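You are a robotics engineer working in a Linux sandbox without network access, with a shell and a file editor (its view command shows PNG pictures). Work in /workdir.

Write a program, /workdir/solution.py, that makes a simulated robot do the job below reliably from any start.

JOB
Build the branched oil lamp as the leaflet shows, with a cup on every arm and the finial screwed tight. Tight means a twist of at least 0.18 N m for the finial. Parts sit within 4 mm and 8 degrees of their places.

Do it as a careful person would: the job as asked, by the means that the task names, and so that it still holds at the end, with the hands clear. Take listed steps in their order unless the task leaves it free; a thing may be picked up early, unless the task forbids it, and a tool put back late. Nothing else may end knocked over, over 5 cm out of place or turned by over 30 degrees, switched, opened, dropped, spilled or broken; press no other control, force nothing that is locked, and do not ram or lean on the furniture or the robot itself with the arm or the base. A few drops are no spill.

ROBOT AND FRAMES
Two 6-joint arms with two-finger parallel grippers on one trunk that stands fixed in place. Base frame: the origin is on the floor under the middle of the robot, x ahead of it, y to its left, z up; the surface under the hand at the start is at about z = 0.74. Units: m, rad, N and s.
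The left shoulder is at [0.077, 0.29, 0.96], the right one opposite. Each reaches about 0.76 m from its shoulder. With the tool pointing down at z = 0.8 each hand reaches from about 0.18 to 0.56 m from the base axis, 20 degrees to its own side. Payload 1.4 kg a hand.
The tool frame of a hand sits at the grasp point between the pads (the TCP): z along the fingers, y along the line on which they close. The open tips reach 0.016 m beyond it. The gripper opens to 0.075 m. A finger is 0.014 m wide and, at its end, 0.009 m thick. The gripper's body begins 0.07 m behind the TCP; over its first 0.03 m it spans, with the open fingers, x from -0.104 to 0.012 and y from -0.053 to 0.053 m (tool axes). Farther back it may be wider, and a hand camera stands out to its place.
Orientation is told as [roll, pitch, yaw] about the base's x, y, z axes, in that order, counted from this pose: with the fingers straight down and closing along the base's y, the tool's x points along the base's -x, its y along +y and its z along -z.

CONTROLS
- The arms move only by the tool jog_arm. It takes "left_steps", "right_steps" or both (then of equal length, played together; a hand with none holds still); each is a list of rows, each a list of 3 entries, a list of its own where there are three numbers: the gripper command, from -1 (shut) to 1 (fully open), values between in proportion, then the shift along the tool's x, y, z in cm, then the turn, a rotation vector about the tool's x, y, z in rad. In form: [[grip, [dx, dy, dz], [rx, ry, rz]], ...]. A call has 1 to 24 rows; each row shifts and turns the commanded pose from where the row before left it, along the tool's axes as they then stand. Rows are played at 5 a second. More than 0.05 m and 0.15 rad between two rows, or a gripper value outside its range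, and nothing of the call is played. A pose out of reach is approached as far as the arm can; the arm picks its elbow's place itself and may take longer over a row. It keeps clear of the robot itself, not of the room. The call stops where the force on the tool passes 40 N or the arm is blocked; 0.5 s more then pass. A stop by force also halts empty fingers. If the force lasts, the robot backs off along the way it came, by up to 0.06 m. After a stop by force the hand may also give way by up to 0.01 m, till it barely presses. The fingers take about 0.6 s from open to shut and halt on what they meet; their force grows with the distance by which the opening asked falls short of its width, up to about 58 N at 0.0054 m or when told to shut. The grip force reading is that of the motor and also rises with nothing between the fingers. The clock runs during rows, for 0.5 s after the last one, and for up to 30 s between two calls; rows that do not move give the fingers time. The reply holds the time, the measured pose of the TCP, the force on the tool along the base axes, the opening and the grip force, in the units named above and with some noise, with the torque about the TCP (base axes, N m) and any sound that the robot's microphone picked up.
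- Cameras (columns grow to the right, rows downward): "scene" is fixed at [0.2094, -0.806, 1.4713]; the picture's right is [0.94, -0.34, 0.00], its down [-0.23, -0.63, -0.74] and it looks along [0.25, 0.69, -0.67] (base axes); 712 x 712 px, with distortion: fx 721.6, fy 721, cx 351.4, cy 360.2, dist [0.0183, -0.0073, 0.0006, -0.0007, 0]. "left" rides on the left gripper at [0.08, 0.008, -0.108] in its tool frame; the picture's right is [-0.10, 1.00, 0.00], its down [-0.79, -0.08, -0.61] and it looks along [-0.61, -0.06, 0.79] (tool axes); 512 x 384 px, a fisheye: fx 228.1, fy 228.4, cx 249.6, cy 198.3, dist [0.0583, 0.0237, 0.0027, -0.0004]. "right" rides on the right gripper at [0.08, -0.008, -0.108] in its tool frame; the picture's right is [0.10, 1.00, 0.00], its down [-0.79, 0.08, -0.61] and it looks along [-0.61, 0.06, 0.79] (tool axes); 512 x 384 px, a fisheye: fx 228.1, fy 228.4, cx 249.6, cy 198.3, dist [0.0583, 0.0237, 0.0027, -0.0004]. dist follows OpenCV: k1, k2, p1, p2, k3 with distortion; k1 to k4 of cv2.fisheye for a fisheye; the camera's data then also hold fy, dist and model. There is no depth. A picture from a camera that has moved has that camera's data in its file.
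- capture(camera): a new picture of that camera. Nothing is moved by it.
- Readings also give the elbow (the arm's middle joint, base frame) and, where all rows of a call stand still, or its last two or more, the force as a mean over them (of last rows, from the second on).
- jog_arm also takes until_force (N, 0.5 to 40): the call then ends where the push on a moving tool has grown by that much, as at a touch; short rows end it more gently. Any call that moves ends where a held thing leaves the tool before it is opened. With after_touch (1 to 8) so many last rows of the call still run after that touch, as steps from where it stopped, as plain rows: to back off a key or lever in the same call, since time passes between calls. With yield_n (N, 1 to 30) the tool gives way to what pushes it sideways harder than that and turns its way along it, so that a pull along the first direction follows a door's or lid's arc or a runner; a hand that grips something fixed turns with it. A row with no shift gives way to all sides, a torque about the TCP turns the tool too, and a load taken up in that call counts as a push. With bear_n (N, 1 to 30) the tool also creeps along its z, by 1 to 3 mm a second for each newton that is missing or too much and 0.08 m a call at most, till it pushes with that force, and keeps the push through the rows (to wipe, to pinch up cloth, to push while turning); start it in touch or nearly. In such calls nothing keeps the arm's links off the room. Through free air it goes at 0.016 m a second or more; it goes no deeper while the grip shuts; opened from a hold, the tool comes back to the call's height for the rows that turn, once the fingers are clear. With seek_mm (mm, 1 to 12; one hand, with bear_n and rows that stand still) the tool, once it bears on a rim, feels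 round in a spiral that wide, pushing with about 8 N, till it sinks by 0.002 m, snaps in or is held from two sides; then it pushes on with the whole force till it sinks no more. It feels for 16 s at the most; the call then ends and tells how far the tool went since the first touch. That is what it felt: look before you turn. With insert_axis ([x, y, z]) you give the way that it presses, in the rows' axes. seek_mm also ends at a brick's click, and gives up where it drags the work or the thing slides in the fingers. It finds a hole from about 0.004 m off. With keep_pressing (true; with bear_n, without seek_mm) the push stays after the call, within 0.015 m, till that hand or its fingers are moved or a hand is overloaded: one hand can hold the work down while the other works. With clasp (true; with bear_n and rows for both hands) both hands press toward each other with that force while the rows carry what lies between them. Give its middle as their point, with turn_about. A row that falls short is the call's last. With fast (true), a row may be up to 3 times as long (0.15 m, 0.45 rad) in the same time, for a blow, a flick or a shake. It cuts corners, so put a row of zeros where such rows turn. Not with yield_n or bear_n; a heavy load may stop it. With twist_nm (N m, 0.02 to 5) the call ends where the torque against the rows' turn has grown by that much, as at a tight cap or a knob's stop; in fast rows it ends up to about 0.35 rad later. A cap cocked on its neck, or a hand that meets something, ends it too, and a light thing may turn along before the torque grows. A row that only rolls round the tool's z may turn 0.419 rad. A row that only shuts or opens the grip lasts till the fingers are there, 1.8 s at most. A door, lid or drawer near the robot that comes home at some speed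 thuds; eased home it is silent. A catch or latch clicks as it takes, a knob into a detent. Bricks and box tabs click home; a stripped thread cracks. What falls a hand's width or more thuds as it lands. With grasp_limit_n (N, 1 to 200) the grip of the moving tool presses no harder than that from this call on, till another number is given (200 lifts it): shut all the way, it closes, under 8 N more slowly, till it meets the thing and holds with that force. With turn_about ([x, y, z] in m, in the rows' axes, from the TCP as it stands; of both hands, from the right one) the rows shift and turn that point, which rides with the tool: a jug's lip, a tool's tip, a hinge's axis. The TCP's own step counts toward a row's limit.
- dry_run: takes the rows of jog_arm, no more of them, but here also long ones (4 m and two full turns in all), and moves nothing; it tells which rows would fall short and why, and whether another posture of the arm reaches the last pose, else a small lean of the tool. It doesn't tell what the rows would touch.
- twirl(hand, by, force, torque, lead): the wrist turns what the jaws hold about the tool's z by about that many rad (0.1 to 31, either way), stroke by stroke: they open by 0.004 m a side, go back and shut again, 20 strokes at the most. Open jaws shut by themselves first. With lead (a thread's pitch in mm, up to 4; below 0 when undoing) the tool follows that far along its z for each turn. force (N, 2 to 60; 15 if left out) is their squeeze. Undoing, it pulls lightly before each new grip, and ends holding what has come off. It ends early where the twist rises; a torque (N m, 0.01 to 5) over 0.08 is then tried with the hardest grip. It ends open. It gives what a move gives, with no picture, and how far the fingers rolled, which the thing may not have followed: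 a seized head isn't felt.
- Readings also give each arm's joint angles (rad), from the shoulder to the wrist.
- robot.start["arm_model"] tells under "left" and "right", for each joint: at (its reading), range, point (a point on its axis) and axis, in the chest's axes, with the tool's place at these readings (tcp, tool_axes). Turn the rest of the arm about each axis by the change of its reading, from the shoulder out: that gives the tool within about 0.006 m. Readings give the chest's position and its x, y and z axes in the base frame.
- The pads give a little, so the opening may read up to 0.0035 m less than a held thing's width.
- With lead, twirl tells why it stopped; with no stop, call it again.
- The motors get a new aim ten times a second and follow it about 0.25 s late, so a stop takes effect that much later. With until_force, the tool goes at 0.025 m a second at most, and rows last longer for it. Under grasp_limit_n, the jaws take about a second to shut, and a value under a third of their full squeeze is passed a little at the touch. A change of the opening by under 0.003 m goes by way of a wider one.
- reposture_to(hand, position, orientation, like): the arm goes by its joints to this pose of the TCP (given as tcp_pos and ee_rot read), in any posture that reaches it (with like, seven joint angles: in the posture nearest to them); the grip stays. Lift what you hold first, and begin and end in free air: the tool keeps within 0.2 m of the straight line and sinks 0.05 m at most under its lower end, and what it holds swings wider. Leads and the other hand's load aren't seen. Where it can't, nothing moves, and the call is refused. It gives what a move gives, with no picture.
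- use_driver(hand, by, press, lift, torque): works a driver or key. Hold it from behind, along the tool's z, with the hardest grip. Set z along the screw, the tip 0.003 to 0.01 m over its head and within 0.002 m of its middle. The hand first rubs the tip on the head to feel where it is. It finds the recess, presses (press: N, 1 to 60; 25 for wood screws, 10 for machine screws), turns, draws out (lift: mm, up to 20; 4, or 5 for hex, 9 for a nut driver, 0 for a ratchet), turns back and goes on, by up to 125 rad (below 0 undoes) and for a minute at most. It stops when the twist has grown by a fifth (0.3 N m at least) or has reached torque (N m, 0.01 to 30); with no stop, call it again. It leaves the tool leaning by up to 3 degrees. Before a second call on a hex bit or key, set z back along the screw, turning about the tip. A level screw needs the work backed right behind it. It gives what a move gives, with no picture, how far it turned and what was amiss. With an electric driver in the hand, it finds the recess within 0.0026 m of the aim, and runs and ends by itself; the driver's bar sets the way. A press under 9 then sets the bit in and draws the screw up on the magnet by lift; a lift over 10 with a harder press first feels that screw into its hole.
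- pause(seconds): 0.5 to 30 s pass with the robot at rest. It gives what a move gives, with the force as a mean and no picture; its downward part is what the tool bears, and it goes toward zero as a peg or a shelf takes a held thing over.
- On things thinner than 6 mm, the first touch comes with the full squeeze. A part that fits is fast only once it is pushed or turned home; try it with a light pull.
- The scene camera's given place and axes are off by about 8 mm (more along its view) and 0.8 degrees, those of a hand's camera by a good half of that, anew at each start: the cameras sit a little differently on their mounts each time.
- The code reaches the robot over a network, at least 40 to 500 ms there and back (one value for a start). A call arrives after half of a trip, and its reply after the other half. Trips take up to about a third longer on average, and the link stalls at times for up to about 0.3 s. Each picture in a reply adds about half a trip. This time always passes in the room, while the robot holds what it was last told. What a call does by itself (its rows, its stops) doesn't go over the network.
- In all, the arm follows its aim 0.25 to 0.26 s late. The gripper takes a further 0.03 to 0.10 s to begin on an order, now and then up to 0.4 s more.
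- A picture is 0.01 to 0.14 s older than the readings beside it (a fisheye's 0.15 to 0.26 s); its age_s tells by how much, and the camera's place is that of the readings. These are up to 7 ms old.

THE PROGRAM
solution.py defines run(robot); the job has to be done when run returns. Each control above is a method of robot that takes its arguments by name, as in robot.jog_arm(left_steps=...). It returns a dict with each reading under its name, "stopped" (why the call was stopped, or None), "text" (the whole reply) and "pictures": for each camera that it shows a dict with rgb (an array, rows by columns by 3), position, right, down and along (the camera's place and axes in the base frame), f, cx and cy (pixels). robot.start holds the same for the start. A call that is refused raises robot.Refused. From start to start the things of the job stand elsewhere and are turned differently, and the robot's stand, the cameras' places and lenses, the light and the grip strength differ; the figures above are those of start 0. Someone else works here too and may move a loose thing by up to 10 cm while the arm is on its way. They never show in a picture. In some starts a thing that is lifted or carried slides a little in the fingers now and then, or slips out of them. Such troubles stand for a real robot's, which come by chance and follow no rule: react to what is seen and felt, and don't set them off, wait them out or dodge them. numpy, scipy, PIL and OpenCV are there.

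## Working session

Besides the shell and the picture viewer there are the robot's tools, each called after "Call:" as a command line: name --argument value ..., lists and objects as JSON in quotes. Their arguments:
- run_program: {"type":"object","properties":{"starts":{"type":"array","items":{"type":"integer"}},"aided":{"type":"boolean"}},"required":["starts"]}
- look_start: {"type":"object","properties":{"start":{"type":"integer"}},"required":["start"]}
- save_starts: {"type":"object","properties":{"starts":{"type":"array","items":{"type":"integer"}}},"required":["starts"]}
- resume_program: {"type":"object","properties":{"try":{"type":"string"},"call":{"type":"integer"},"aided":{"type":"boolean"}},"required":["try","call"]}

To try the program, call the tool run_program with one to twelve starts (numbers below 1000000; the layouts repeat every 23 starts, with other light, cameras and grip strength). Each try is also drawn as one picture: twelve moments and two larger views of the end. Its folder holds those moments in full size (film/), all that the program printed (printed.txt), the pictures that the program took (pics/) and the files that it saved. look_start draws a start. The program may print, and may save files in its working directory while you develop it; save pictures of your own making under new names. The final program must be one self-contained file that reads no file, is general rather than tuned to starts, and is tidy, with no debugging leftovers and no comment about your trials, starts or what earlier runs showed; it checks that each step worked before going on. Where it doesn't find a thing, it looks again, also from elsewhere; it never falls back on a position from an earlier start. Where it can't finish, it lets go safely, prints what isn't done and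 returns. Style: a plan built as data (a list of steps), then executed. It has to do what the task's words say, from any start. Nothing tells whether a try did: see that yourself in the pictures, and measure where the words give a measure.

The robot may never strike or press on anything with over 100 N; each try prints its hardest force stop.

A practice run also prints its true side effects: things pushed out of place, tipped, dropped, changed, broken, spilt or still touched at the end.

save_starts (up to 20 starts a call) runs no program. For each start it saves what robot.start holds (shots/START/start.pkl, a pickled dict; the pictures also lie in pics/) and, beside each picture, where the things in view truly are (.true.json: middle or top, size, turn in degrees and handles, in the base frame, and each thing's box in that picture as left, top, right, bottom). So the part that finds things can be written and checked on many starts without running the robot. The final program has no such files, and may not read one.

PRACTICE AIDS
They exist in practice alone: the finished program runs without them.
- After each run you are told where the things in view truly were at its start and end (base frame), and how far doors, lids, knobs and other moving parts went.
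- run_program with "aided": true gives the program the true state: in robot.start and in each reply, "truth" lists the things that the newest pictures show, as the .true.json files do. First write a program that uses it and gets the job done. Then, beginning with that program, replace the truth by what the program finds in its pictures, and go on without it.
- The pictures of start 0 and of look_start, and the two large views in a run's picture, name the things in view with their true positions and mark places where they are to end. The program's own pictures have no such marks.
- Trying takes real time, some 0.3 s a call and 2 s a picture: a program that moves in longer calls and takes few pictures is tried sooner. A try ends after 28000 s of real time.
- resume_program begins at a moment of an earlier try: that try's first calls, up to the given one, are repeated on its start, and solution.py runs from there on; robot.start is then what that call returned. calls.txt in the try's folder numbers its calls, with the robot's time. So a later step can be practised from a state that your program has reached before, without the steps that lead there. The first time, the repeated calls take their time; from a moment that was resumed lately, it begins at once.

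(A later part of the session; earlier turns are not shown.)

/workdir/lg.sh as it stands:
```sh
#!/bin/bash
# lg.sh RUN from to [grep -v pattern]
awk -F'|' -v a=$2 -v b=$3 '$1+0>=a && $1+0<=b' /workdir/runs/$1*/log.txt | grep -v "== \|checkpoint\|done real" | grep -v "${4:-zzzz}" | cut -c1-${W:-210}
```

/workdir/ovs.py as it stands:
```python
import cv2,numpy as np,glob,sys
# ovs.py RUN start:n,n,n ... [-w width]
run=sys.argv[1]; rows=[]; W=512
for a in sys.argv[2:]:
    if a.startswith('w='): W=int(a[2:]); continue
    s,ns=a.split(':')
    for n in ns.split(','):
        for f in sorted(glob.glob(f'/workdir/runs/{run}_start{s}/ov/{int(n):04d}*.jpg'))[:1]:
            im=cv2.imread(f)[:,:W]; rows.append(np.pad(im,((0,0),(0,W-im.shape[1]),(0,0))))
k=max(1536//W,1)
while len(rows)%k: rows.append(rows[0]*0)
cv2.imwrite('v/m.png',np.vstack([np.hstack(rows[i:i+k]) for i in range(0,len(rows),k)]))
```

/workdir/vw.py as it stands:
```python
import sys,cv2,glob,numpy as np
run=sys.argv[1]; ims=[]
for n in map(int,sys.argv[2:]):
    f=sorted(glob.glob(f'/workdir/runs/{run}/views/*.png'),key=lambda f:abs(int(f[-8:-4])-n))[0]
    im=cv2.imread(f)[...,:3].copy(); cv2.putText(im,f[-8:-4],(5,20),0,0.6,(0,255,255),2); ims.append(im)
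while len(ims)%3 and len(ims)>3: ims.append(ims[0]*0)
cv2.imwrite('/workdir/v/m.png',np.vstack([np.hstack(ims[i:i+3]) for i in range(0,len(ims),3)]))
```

View /workdir/v/a.png

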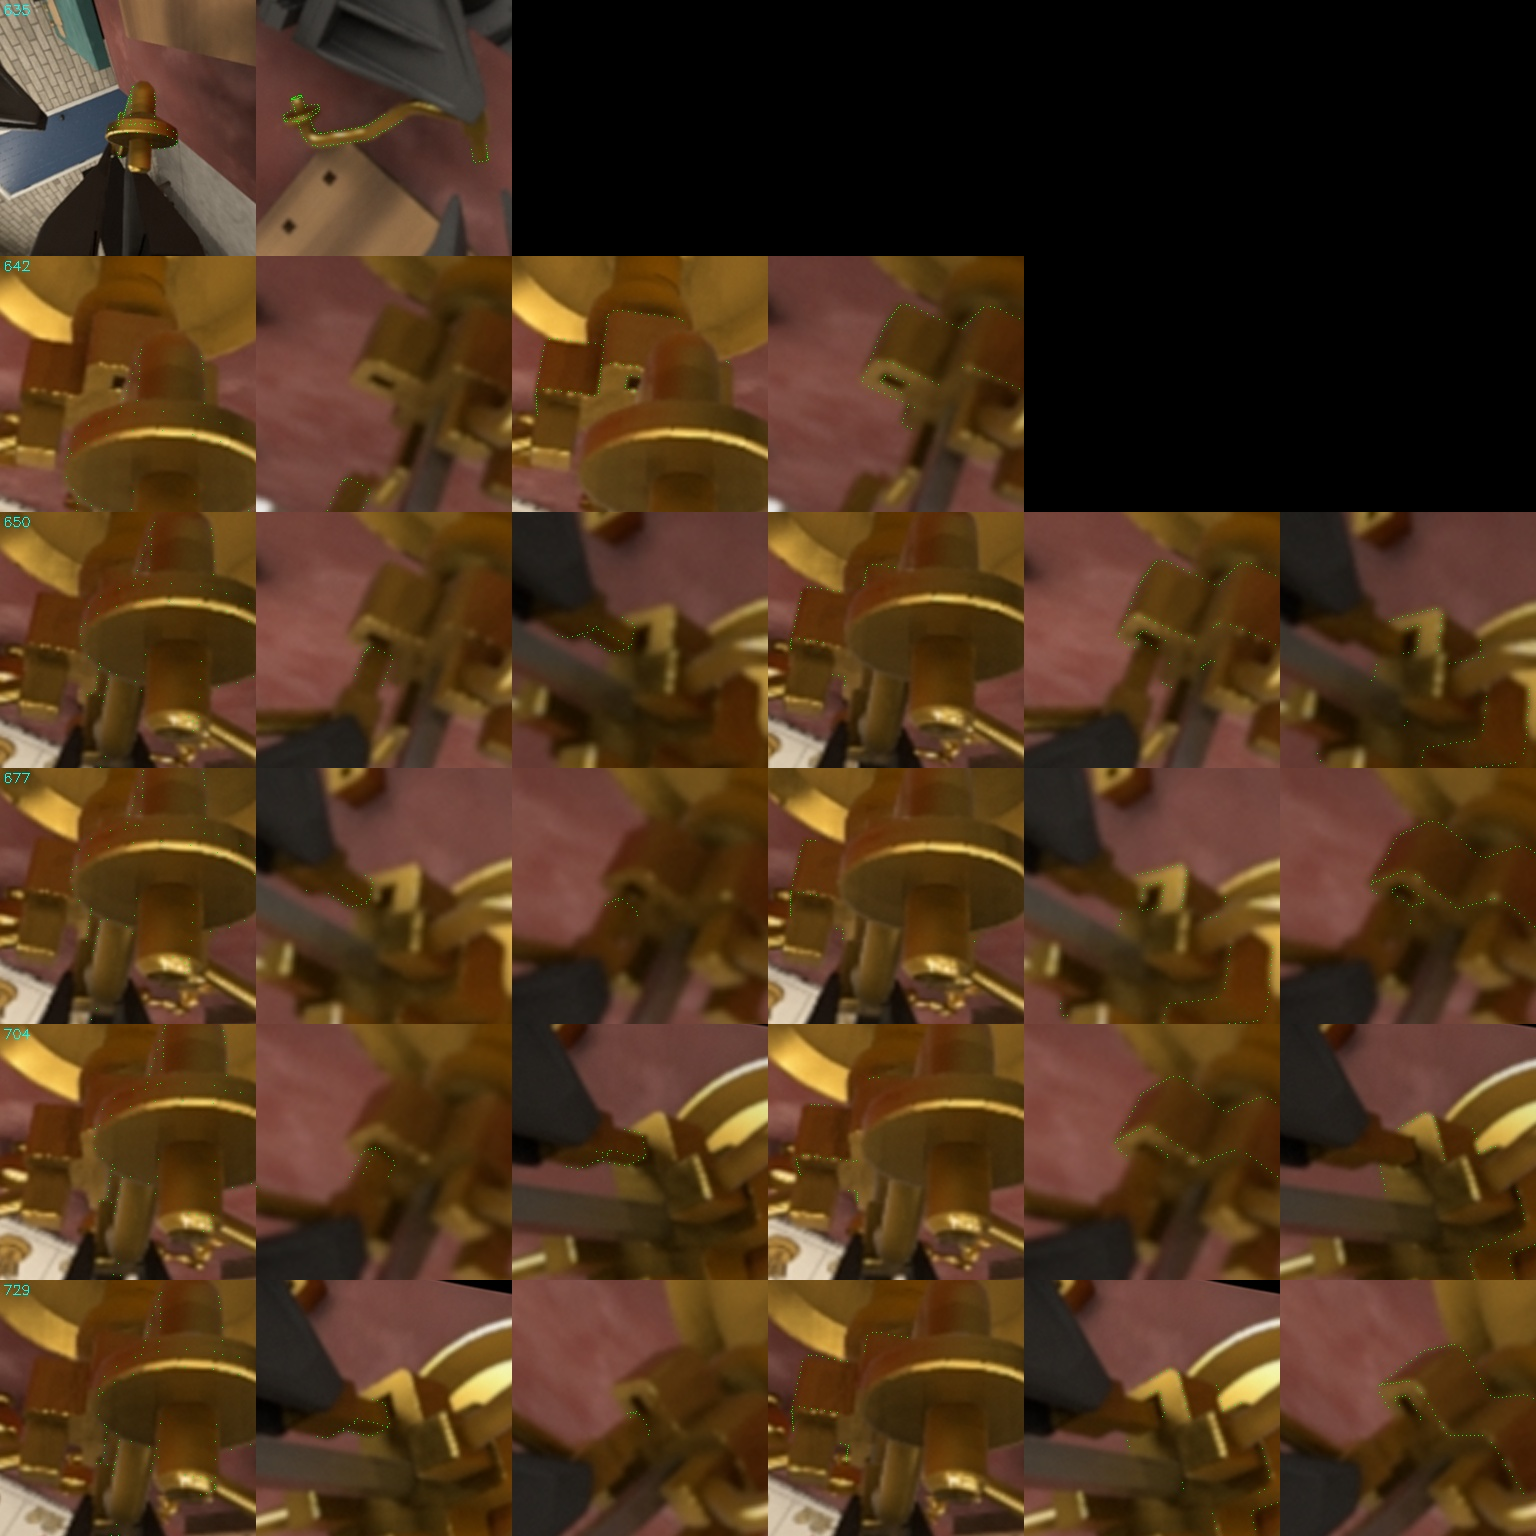

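View /workdir/v/m.png

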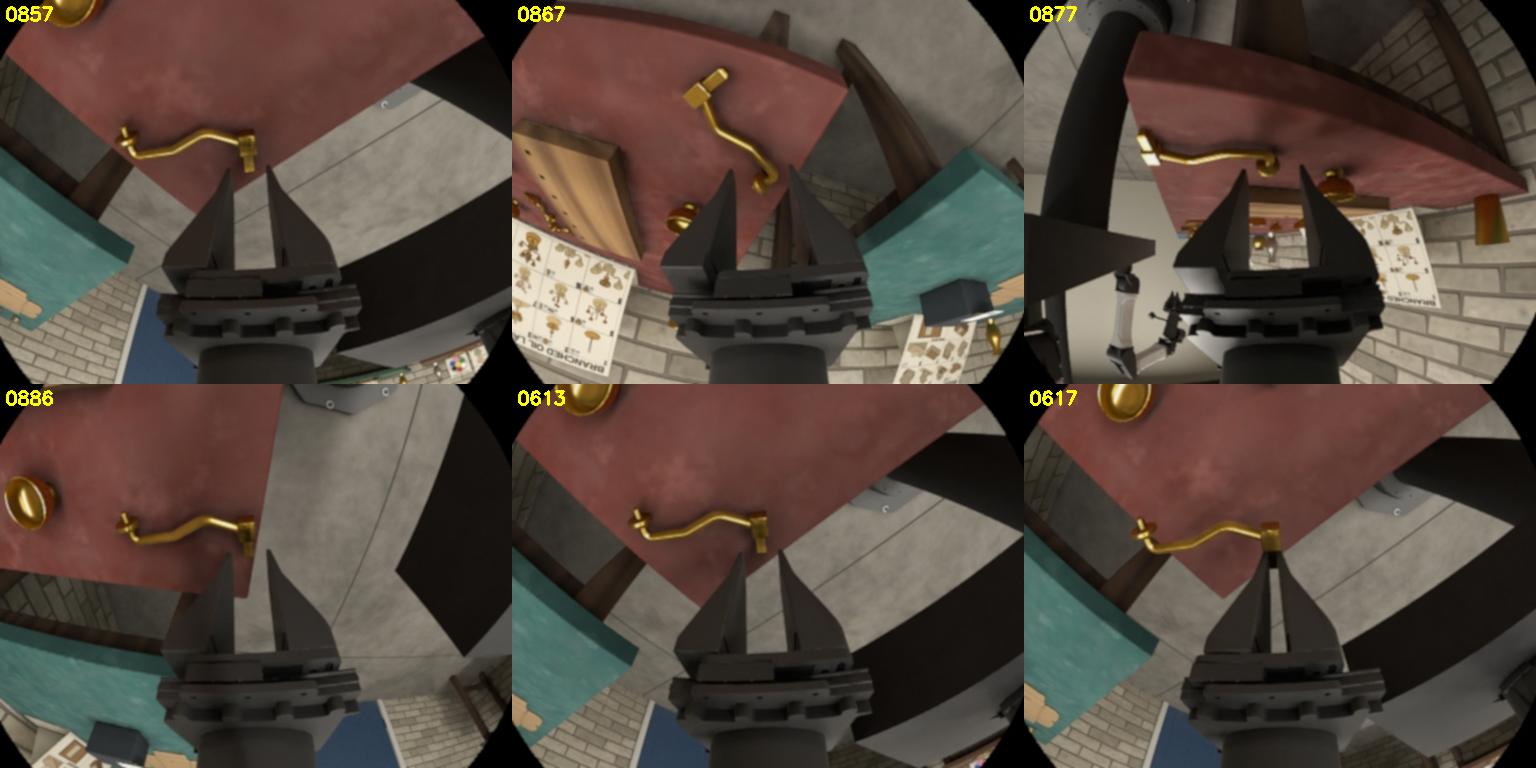

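```bash
cd /workdir && cat runs/028_start84/printed.txt | tail -12; W=190 ./lg.sh 028_start84 1335 1560 "plan_" | head -170
```

```text
617 mount cup 2 of 6: the cup is not where it was
911 mount straight hub 1 of 1: the straight hub does not go on the rod
1025 mount straight hub 1 of 1: the straight hub does not go on the rod
1476 mount finial 1 of 1: the finial does not sit on the rod
1569 mount finial 1 of 1: no finial can be taken
1662 mount finial 1 of 1: no finial can be taken
1752 mount finial 1 of 1: no finial can be taken
1785 mount finial 1 of 1: no finial can be taken
1849 mount finial 1 of 1: the right hand was held up
1851 leaving: the finial slipped out of the fingers
1851 undone ['mount finial 1 of 1'] 3
1336|3431   fit finial [ 0.8 -1.5  0.2  2.6 -0.1 -0. ] l=0.44 s=0.83/56,0.00/0,0.01/4 | bowl [ 0.4  0.5 -1.1 -0.1 -0.  -2.3] l=0.31 s=0.49/91,0.38/179,0.51/155 | rod [ 0.3  0.5 -0.  -0.   0.
1336|3431   off [-0.76 -2.46  3.56  2.12 -0.96 -0.12]
1340|3449    settle [ 0.1 -2.4  0.7] [ 0.1 -2.2  0.7] [ 0.1 -2.2  0.6] [-0.  -2.1  0.7]
1341|3450    glide [-0.1  0.2 -6.4] F [5. 2. 1.] w 25.9
1342|3452   tap [6.   0.04] [ 0.99 -2.32  3.17]
1343|3454    glide [ 0.2  1.8 -2.6] F [-2. -2. -2.] w 25.9
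1344|3456   tap [-6.   -0.04] [-2.45  6.66  2.89]
1345|3457    glide [ 0.6  5.9 -0.1] F [-3. -3. -2.] w 25.9
1346|3460   tap [5.99 0.11] [ 5.54  8.36 -0.78]
1347|3461    glide [-0.1  5.5 -3.9] F [-2. -2. -3.] w 25.9
1348|3463   tap [-6.   -0.11] [-4.79  9.84 -3.43]
1349|3466   tap [0. 0.] [ 0.77  8.1  -2.72]
1350|3470    glide [-0.9  5.1 -5.3] F [-0. -0.  1.] w 25.5
1351|3478   stroke 0.0 2.30 None off [15.65 -5.12  0.78] F [ 0.  -3.1  2.4] T [0.06 0.01 0.13] 0.12 w 25.5
1352|3482    glide [ 1.5 -0.   0.5] F [ 2. -0.  2.] w 25.5
1353|3484    glide [ 2.4  1.7 -4.6] F [-2. -2. -3.] w 25.5
1353|3484   pulled [2.44 1.72 3.43]
1354|3490    glide [ 1.4 11.2 -2.9] F [-5. -5. -4.] w 25.5
1358|3496   fit finial [ 1.8  2.1 -0.9 -1.8  0.6 -0.1] l=0.31 s=0.54/55,0.02/9,0.16/7 | bowl [-1.  -1.7 -1.6  0.2 -0.2  0. ] l=0.42 s=0.58/152,0.51/90,0.44/201 | rod [-0.3 -1.3 -0.   0.  -0.
1358|3496   fit finial [-0.   0.1  0.1  0.4  0.1  0. ] l=0.40 s=0.55/56,0.02/10,0.30/6 loc [0, 0, 1]
1358|3496   fit finial [ 0.1  0.3 -0.9 -0.9  0.1  0. ] l=0.36 s=0.54/57,0.20/10,0.14/6 | bowl [ 0.2 -0.1 -0.1  0.1 -0.1 -0.2] l=0.40 s=0.56/149,0.48/87,0.42/219 | rod [ 0.4  0.2  0.   0.   0
1358|3496   off [ 8.55 12.47 -1.2   1.14  0.61  0.61]
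1361|3510    settle [ 0.6  5.8 -1.5] [ 0.1  1.2 -1.1] [ 0.5 -0.  -0.8]
1362|3512    glide [ 0.4  0.6 -0.5] F [-0. -1. -1.] w 25.5
1363|3514   tap [6.   0.05] [ 5.33  0.24 -0.16]
1364|3515    glide [-0.6 -0.5  0.5] F [-2. -2. -2.] w 25.5
1365|3518   tap [-6.   -0.06] [-6.97 -0.73 -1.43]
1366|3519    glide [-0.5 -0.9  0. ] F [-2. -2. -3.] w 25.5
1367|3521   tap [6.   0.04] [ 6.15 -0.24  0.11]
1368|3523    glide [ 0.1  0.6 -0.4] F [-3. -1. -2.] w 25.5
1369|3525   tap [-6.   -0.04] [-6.64 -0.42 -1.47]
1370|3527   tap [0. 0.] [-0.49 -0.66  0.26]
1371|3530   tap [-0.72  0.66] [-1.32  1.01  0.34]
1372|3532   tap [ 0.12 -1.38] [ 0.2  -0.17  0.15]
1373|3534   tap [1.03 1.35] [0.28 1.41 0.35]
1374|3536   tap [-1.93 -0.34] [-2.33 -0.2   0.34]
1375|3539   tap [ 1.85 -1.18] [ 0.73 -0.25  0.26]
1376|3541   tap [-0.62  2.32] [-1.52  3.2   0.55]
1377|3544   tap [-1.19 -2.3 ] [-2.23 -1.88  0.04]
1378|3546   tap [2.6  0.95] [1.49 0.32 0.06]
1379|3548   tap [-2.72  1.12] [-3.54  1.79  0.02]
1380|3550   tap [ 1.31 -2.81] [-0.69 -2.35  0.14]
1381|3553   tap [0.97 3.1 ] [-0.51  2.81  0.04]
1382|3555   tap [-2.94 -1.7 ] [-3.22 -1.18 -0.07]
1383|3558   tap [ 3.45 -0.76] [2.54 0.46 0.36]
1384|3560   tap [-2.11  3.  ] [-3.35  3.88  0.32]
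1385|3562   tap [-0.49 -3.76] [-1.44 -2.19 -0.06]
1386|3564   tap [3.   2.53] [ 1.    1.52 -0.25]
1387|3567   tap [-4.04  0.16] [-4.35 -0.1  -0.09]
1388|3568    glide [-1.9 -0.2 -1. ] F [-3. -1. -3.] w 25.5
1392|3573   fit finial [-2.3  0.2  0.8 -0.2  0.2  0.1] l=0.21 s=0.28/11,1.00/1,0.57/4 | bowl [-0.7  0.4 -0.6  0.1  0.   1.6] l=0.37 s=0.56/95,0.51/228,0.58/185 | rod [-0.9  0.5 -0.   0.  -0.
1392|3573   fit finial [ 0.1  0.1  0.   0.   0.  -0. ] l=0.21 s=0.47/13,1.00/1,0.62/4 loc [0, 0, 1]
1392|3573   fit finial [-0.1 -0.2 -0.1 -0.2  0.   0. ] l=0.19 s=0.44/10,0.00/1,0.77/4 | bowl [-0.1 -0.2 -0.2  0.1  0.  -1.5] l=0.38 s=0.57/102,0.51/227,0.60/192 | rod [-0.2 -0.1 -0.   0.  -0
1392|3573   off [-2.99 -0.05  2.88 -1.05  0.59  0.2 ]
1395|3587    settle [-2.2  0.5 -0.3] [-1.2  1.3  0.2] [-0.1  0.4  0. ]
1396|3588    glide [-0.4 -0.1 -1.4] F [-7. -4. -5.] w 25.5
1397|3590   tap [6.   0.04] [ 4.76 -0.05  0.36]
1398|3592    glide [-0.5 -0.2 -1.6] F [ 3.  2. -1.] w 25.5
1399|3594   tap [-6.   -0.04] [-6.5   0.41  0.61]
1400|3595    glide [-0.6 -0.3  0. ] F [ 4.  3. -2.] w 25.5
1401|3598   tap [6.   0.05] [ 5.42  0.02 -0.26]
1402|3599    glide [-1.6 -0.8 -1.9] F [-2. -1. -2.] w 25.5
1403|3601   tap [-6.   -0.06] [-7.57 -0.97 -1.5 ]
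1404|3604   tap [0. 0.] [-1.72 -0.22  0.69]
1405|3606   tap [-0.72  0.66] [-1.01  1.18  0.28]
1406|3608   tap [ 0.12 -1.38] [-0.32 -2.31  0.39]
1407|3611   tap [1.03 1.35] [-0.32 -0.02  0.38]
1408|3613   tap [-1.93 -0.34] [-3.05 -0.94  0.27]
1409|3615   tap [ 1.85 -1.18] [-0.22 -1.81  0.19]
1410|3618   tap [-0.62  2.32] [-1.76  1.06  0.25]
1411|3620   tap [-1.19 -2.3 ] [-1.85 -1.73  0.37]
1412|3622   tap [2.6  0.95] [ 0.08 -0.12 -0.01]
1413|3625   tap [-2.72  1.12] [-4.25  0.15  0.28]
1414|3627   tap [ 1.31 -2.81] [-0.9  -2.99  0.49]
1415|3629   tap [0.97 3.1 ] [-1.31  1.98  0.38]
1416|3632   tap [-2.94 -1.7 ] [-3.95 -2.74  0.07]
1417|3634   tap [ 3.45 -0.76] [ 1.78 -1.7   0.29]
1418|3636   tap [-2.11  3.  ] [-4.25  1.65  0.16]
1419|3639   tap [-0.49 -3.76] [-3.32 -3.71 -0.23]
1420|3641   tap [3.   2.53] [ 1.78  1.38 -0.02]
1421|3643   tap [-4.04  0.16] [-5.87 -0.96 -0.14]
1422|3645    glide [-2.2 -1.1 -1. ] F [-2. -0. -2.] w 25.5
1426|3652   fit finial [-0.1 -0.4  0.3  3.5 -0.1 -0. ] l=0.37 s=0.48/56,0.46/7,0.00/0 | bowl [ 0.7  0.1  0.7  0.1  0.3 -1.3] l=0.47 s=0.54/103,0.59/178,0.38/141 | rod [ 0.6  0.3  0.   0.   0
1426|3652   off [-2.65  0.5   2.45  3.26 -1.31 -0.  ]
1429|3665    settle [-2.2 -0.9 -0.4] [-1.3 -0.2  0.6] [-0.  -0.1 -0.3]
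1430|3666    glide [ 0.7  0.2 -0.8] F [-2. -1. -2.] w 25.5
1431|3669   tap [6.   0.06] [ 6.28 -0.58  0.65]
1432|3670    glide [-0.3  0.3 -0.6] F [-2. -2. -2.] w 25.5
1433|3672   tap [-6.   -0.07] [-6.46 -0.4   0.42]
1434|3674    glide [-0.2 -0.6 -1.4] F [-2. -1. -2.] w 25.5
1435|3676   tap [6.   0.07] [ 4.96 -0.79  0.5 ]
1436|3677    glide [-0.2 -0.7 -1.8] F [-2. -1. -2.] w 25.5
1437|3680   tap [-6.   -0.06] [-6.46 -0.5  -0.23]
1438|3682   tap [0. 0.] [-1.09 -0.44 -0.11]
1439|3684   tap [-0.72  0.66] [-1.9   0.64 -0.22]
1440|3687   tap [ 0.12 -1.38] [-0.73 -0.97 -0.13]
1441|3689   tap [1.03 1.35] [-0.23  0.83 -0.23]
1442|3691   tap [-1.93 -0.34] [-2.   -1.35 -0.32]
1443|3694   tap [ 1.85 -1.18] [ 0.61 -1.93  0.19]
1444|3696   tap [-0.62  2.32] [-1.33  3.02 -0.84]
1445|3698   tap [-1.19 -2.3 ] [-2.92 -0.67 -0.42]
1446|3701   tap [2.6  0.95] [ 1.23  2.37 -0.81]
1447|3703   tap [-2.72  1.12] [-5.13  1.42 -0.63]
1448|3705   tap [ 1.31 -2.81] [ 0.11 -2.13 -0.32]
1449|3708   tap [0.97 3.1 ] [ 0.7   4.44 -0.91]
1450|3710   tap [-2.94 -1.7 ] [-3.96 -1.8  -0.52]
1451|3712   tap [ 3.45 -0.76] [ 2.8   1.25 -0.5 ]
1452|3715   tap [-2.11  3.  ] [-3.46  3.98 -0.61]
1453|3717   tap [-0.49 -3.76] [-1.9  -3.04 -0.42]
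1454|3719   tap [3.   2.53] [ 1.2   3.14 -1.21]
1455|3723    glide [-0.4  0.7 -0.1] F [0. 0. 3.] w 25.5
1456|3732   stroke 0.0 2.30 None off [ 1.34 -1.53  1.13] F [7.5 3.7 7.2] T [0.01 0.19 0.11] 0.11 w 25.5
1457|3736    glide [-0.   0.3  0.1] F [2. 0. 1.] w 25.5
1458|3738    glide [-0.6  0.4 -5.1] F [-2. -2. -3.] w 25.5
1458|3738   pulled [-0.56  0.43  2.9 ]
1459|3742    glide [-1.3  1.4 -2.5] F [-1. -0. -2.] w 25.5
1464|3761    settle [0.1 2.1 0.4] [ 1.4  2.4 -1.5] [ 0.6  0.8 -0.5]
1465|3763    STOP jog_arm stopped in row 1 (right hand): the held thing left the tool; the comma
1465|3763   end [ 5.68  1.89 13.72 -0.69 -2.76 -0.11]
1466|3764    glide [-1.1 -3.2  1.9] F [-2. -2. -1.] w 0.0
1468|3768    glide [ 5.8  4.6 -0.9] F [-1. -1. -0.] w 34.0
1469|3768   fit finial [ 0.1  0.1 -0.   0.   0.   0. ] l=0.26 s=0.46/100 loc [0]
1476|3788   fit rod [0. 0. 0. 0. 0. 0.] l=0.00 s=0.00/0,0.00/0,0.00/0 loc [1, 1, 1]
1476|3788   fit finial [ 0.4  0.2 -0.2 -0.  -0.  -0.3] l=0.00 s=0.25/95,0.25/97,0.28/96 loc [1, 1, 1]
1476|3788 PRINT mount finial 1 of 1: the finial does not sit on the rod
1486|3812  search 5 found [] missing {'finial': 1}
1486|3812  search 5 found [] missing {'finial': 1}
1496|3840  search 5 found [] missing {'finial': 1}
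1496|3840  search 5 found [] missing {'finial': 1}
1506|3865  search 5 found [] missing {'finial': 1}
1517|3890  search 5 found [] missing {'finial': 1}
1527|3912  search 5 found [] missing {'finial': 1}
1538|3938  search 5 found [] missing {'finial': 1}
1548|3958  search 5 found [] missing {'finial': 1}
1559|3983  search 5 found [] missing {'finial': 1}
```

```bash
cd /workdir && W=260 ./lg.sh 028_start84 1300 1337 "plan_" | head -40; python3 ovs.py 028 w=1536 84:1330,1336,1358,1392,1426; cp v/m.png v/a.png; python3 vw.py 028_start84 1333 1336 1356 1358 1424 1426 1469 1472 1476
```

```text
1301|3336    settle [ 0.1  0.5 -0.9] [-0.3 -0.2  1.1] [ 0.   0.1 -0.1]
1302|3339   tap [0. 0.] [-0.59  0.2  -7.29]
1303|3341    glide [-0.4 -0.9 -0.4] F [3. 2. 1.] w 51.1
1304|3345    glide [-0.1 -0.4 -0. ] F [2. 0. 0.] w 51.1
1304|3345   end [-0.48  0.32 -1.03  0.19  0.23  0.08]
1305|3347    glide [-0.  -0.2 -0.2] F [2. 1. 2.] w 51.1
1307|3350    glide [-0.9 -1.  -1.8] F [-2. -1. -4.] w 59.9
1309|3350   fit bowl [ 0.   0.1 -0.1 -0.1 -0.  -0.1] l=0.69 s=0.81/209,0.64/224 loc [0, 0]
1309|3350   sits [-0.1  -0.05 -0.62  0.05  0.28 -0.14]
1309|3350  > pick right finial[ 462. -344.  762.] grasp pinch [0. 0. 7.] z [ 0.06  0.15 -0.99] d 11.4
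1313|3362   fit finial [ 0.  0. -0. -0. -0.  0.] l=0.85 s=0.83/100 loc [1]
1315|3372    settle [-1.2 -1.  -1.7] [ 0.5 -0.8 -0.5]
1316|3372   fit finial [ 0.  0. -0. -0. -0.  0.] l=0.85 s=0.80/97 loc [1]
1317|3377    settle [0.5 0.1 0.6]
1318|3379   width 25.9 of 26.8
1319|3381    glide [0.9 0.1 1.4] F [ 1.  0. -2.] w 25.9
1320|3381   fit finial [-1.  -0.2  1.   0.3 -1.1 -0. ] l=0.89 s=0.91/54 loc [1]
1320|3381  > seat right finial pivot -0.00 drop 0.000 tilt 6
1323|3390   fit finial [ 0.  -0.3  0.3  0.2 -0.1  0. ] l=0.70 s=0.92/53 loc [1]
1327|3400   fit finial [ 0.2 -0.5  0.6  0.  -0.   0. ] l=0.54 s=0.88/53,0.00/0 | bowl [ 0.9 -0.2  2.5 -0.1  0.1 -1.5] l=0.25 s=0.43/102,0.42/185 | rod [ 0.7 -0.3 -0.  -0.   0.  -0. ] l=0.04 s=0.00/0,0.91/22 loc [0, 1]
1327|3400   fit finial [ 0.2 -0.3  0.4  0.1 -0.  -0. ] l=0.54 s=0.88/53,0.00/0 | bowl [ 0.1 -0.1  0.3 -0.1  0.1  0.9] l=0.23 s=0.42/103,0.43/189 | rod [ 0.1 -0.1 -0.1 -0.   0.   0. ] l=0.02 s=0.00/0,1.00/20 loc [0, 1]
1327|3400   fit bowl [-0.1 -0.1  0.2 -0.2  0.1  0. ] l=0.23 s=0.42/101,0.45/188 loc [0, 1]
1327|3400   fit finial [ 0.1 -0.1  0.2  0.1 -0.   0. ] l=0.54 s=0.90/53,0.00/0 | bowl [ 0.1 -0.  -0.1 -0.1  0.  -0.9] l=0.25 s=0.43/106,0.46/188 | rod [ 0.1  0.1 -0.1 -0.   0.  -0. ] l=0.03 s=0.00/0,1.00/19 loc [0, 1]
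1327|3400   off [-2.52 -3.22 10.54 -0.25 -0.21 -0.18]
1331|3419    settle [-0.5 -1.7  0.3] [-0.2 -1.9  0.3] [-0.1 -2.   0.3] [-0.3 -1.5  0.3]
1336|3431   fit finial [ 0.8 -1.5  0.2  2.6 -0.1 -0. ] l=0.44 s=0.83/56,0.00/0,0.01/4 | bowl [ 0.4  0.5 -1.1 -0.1 -0.  -2.3] l=0.31 s=0.49/91,0.38/179,0.51/155 | rod [ 0.3  0.5 -0.  -0.   0.  -0.1] l=0.10 s=0.00/0,1.00/2,0.00/4 loc [0, 0, 1]
1336|3431   off [-0.76 -2.46  3.56  2.12 -0.96 -0.12]
```

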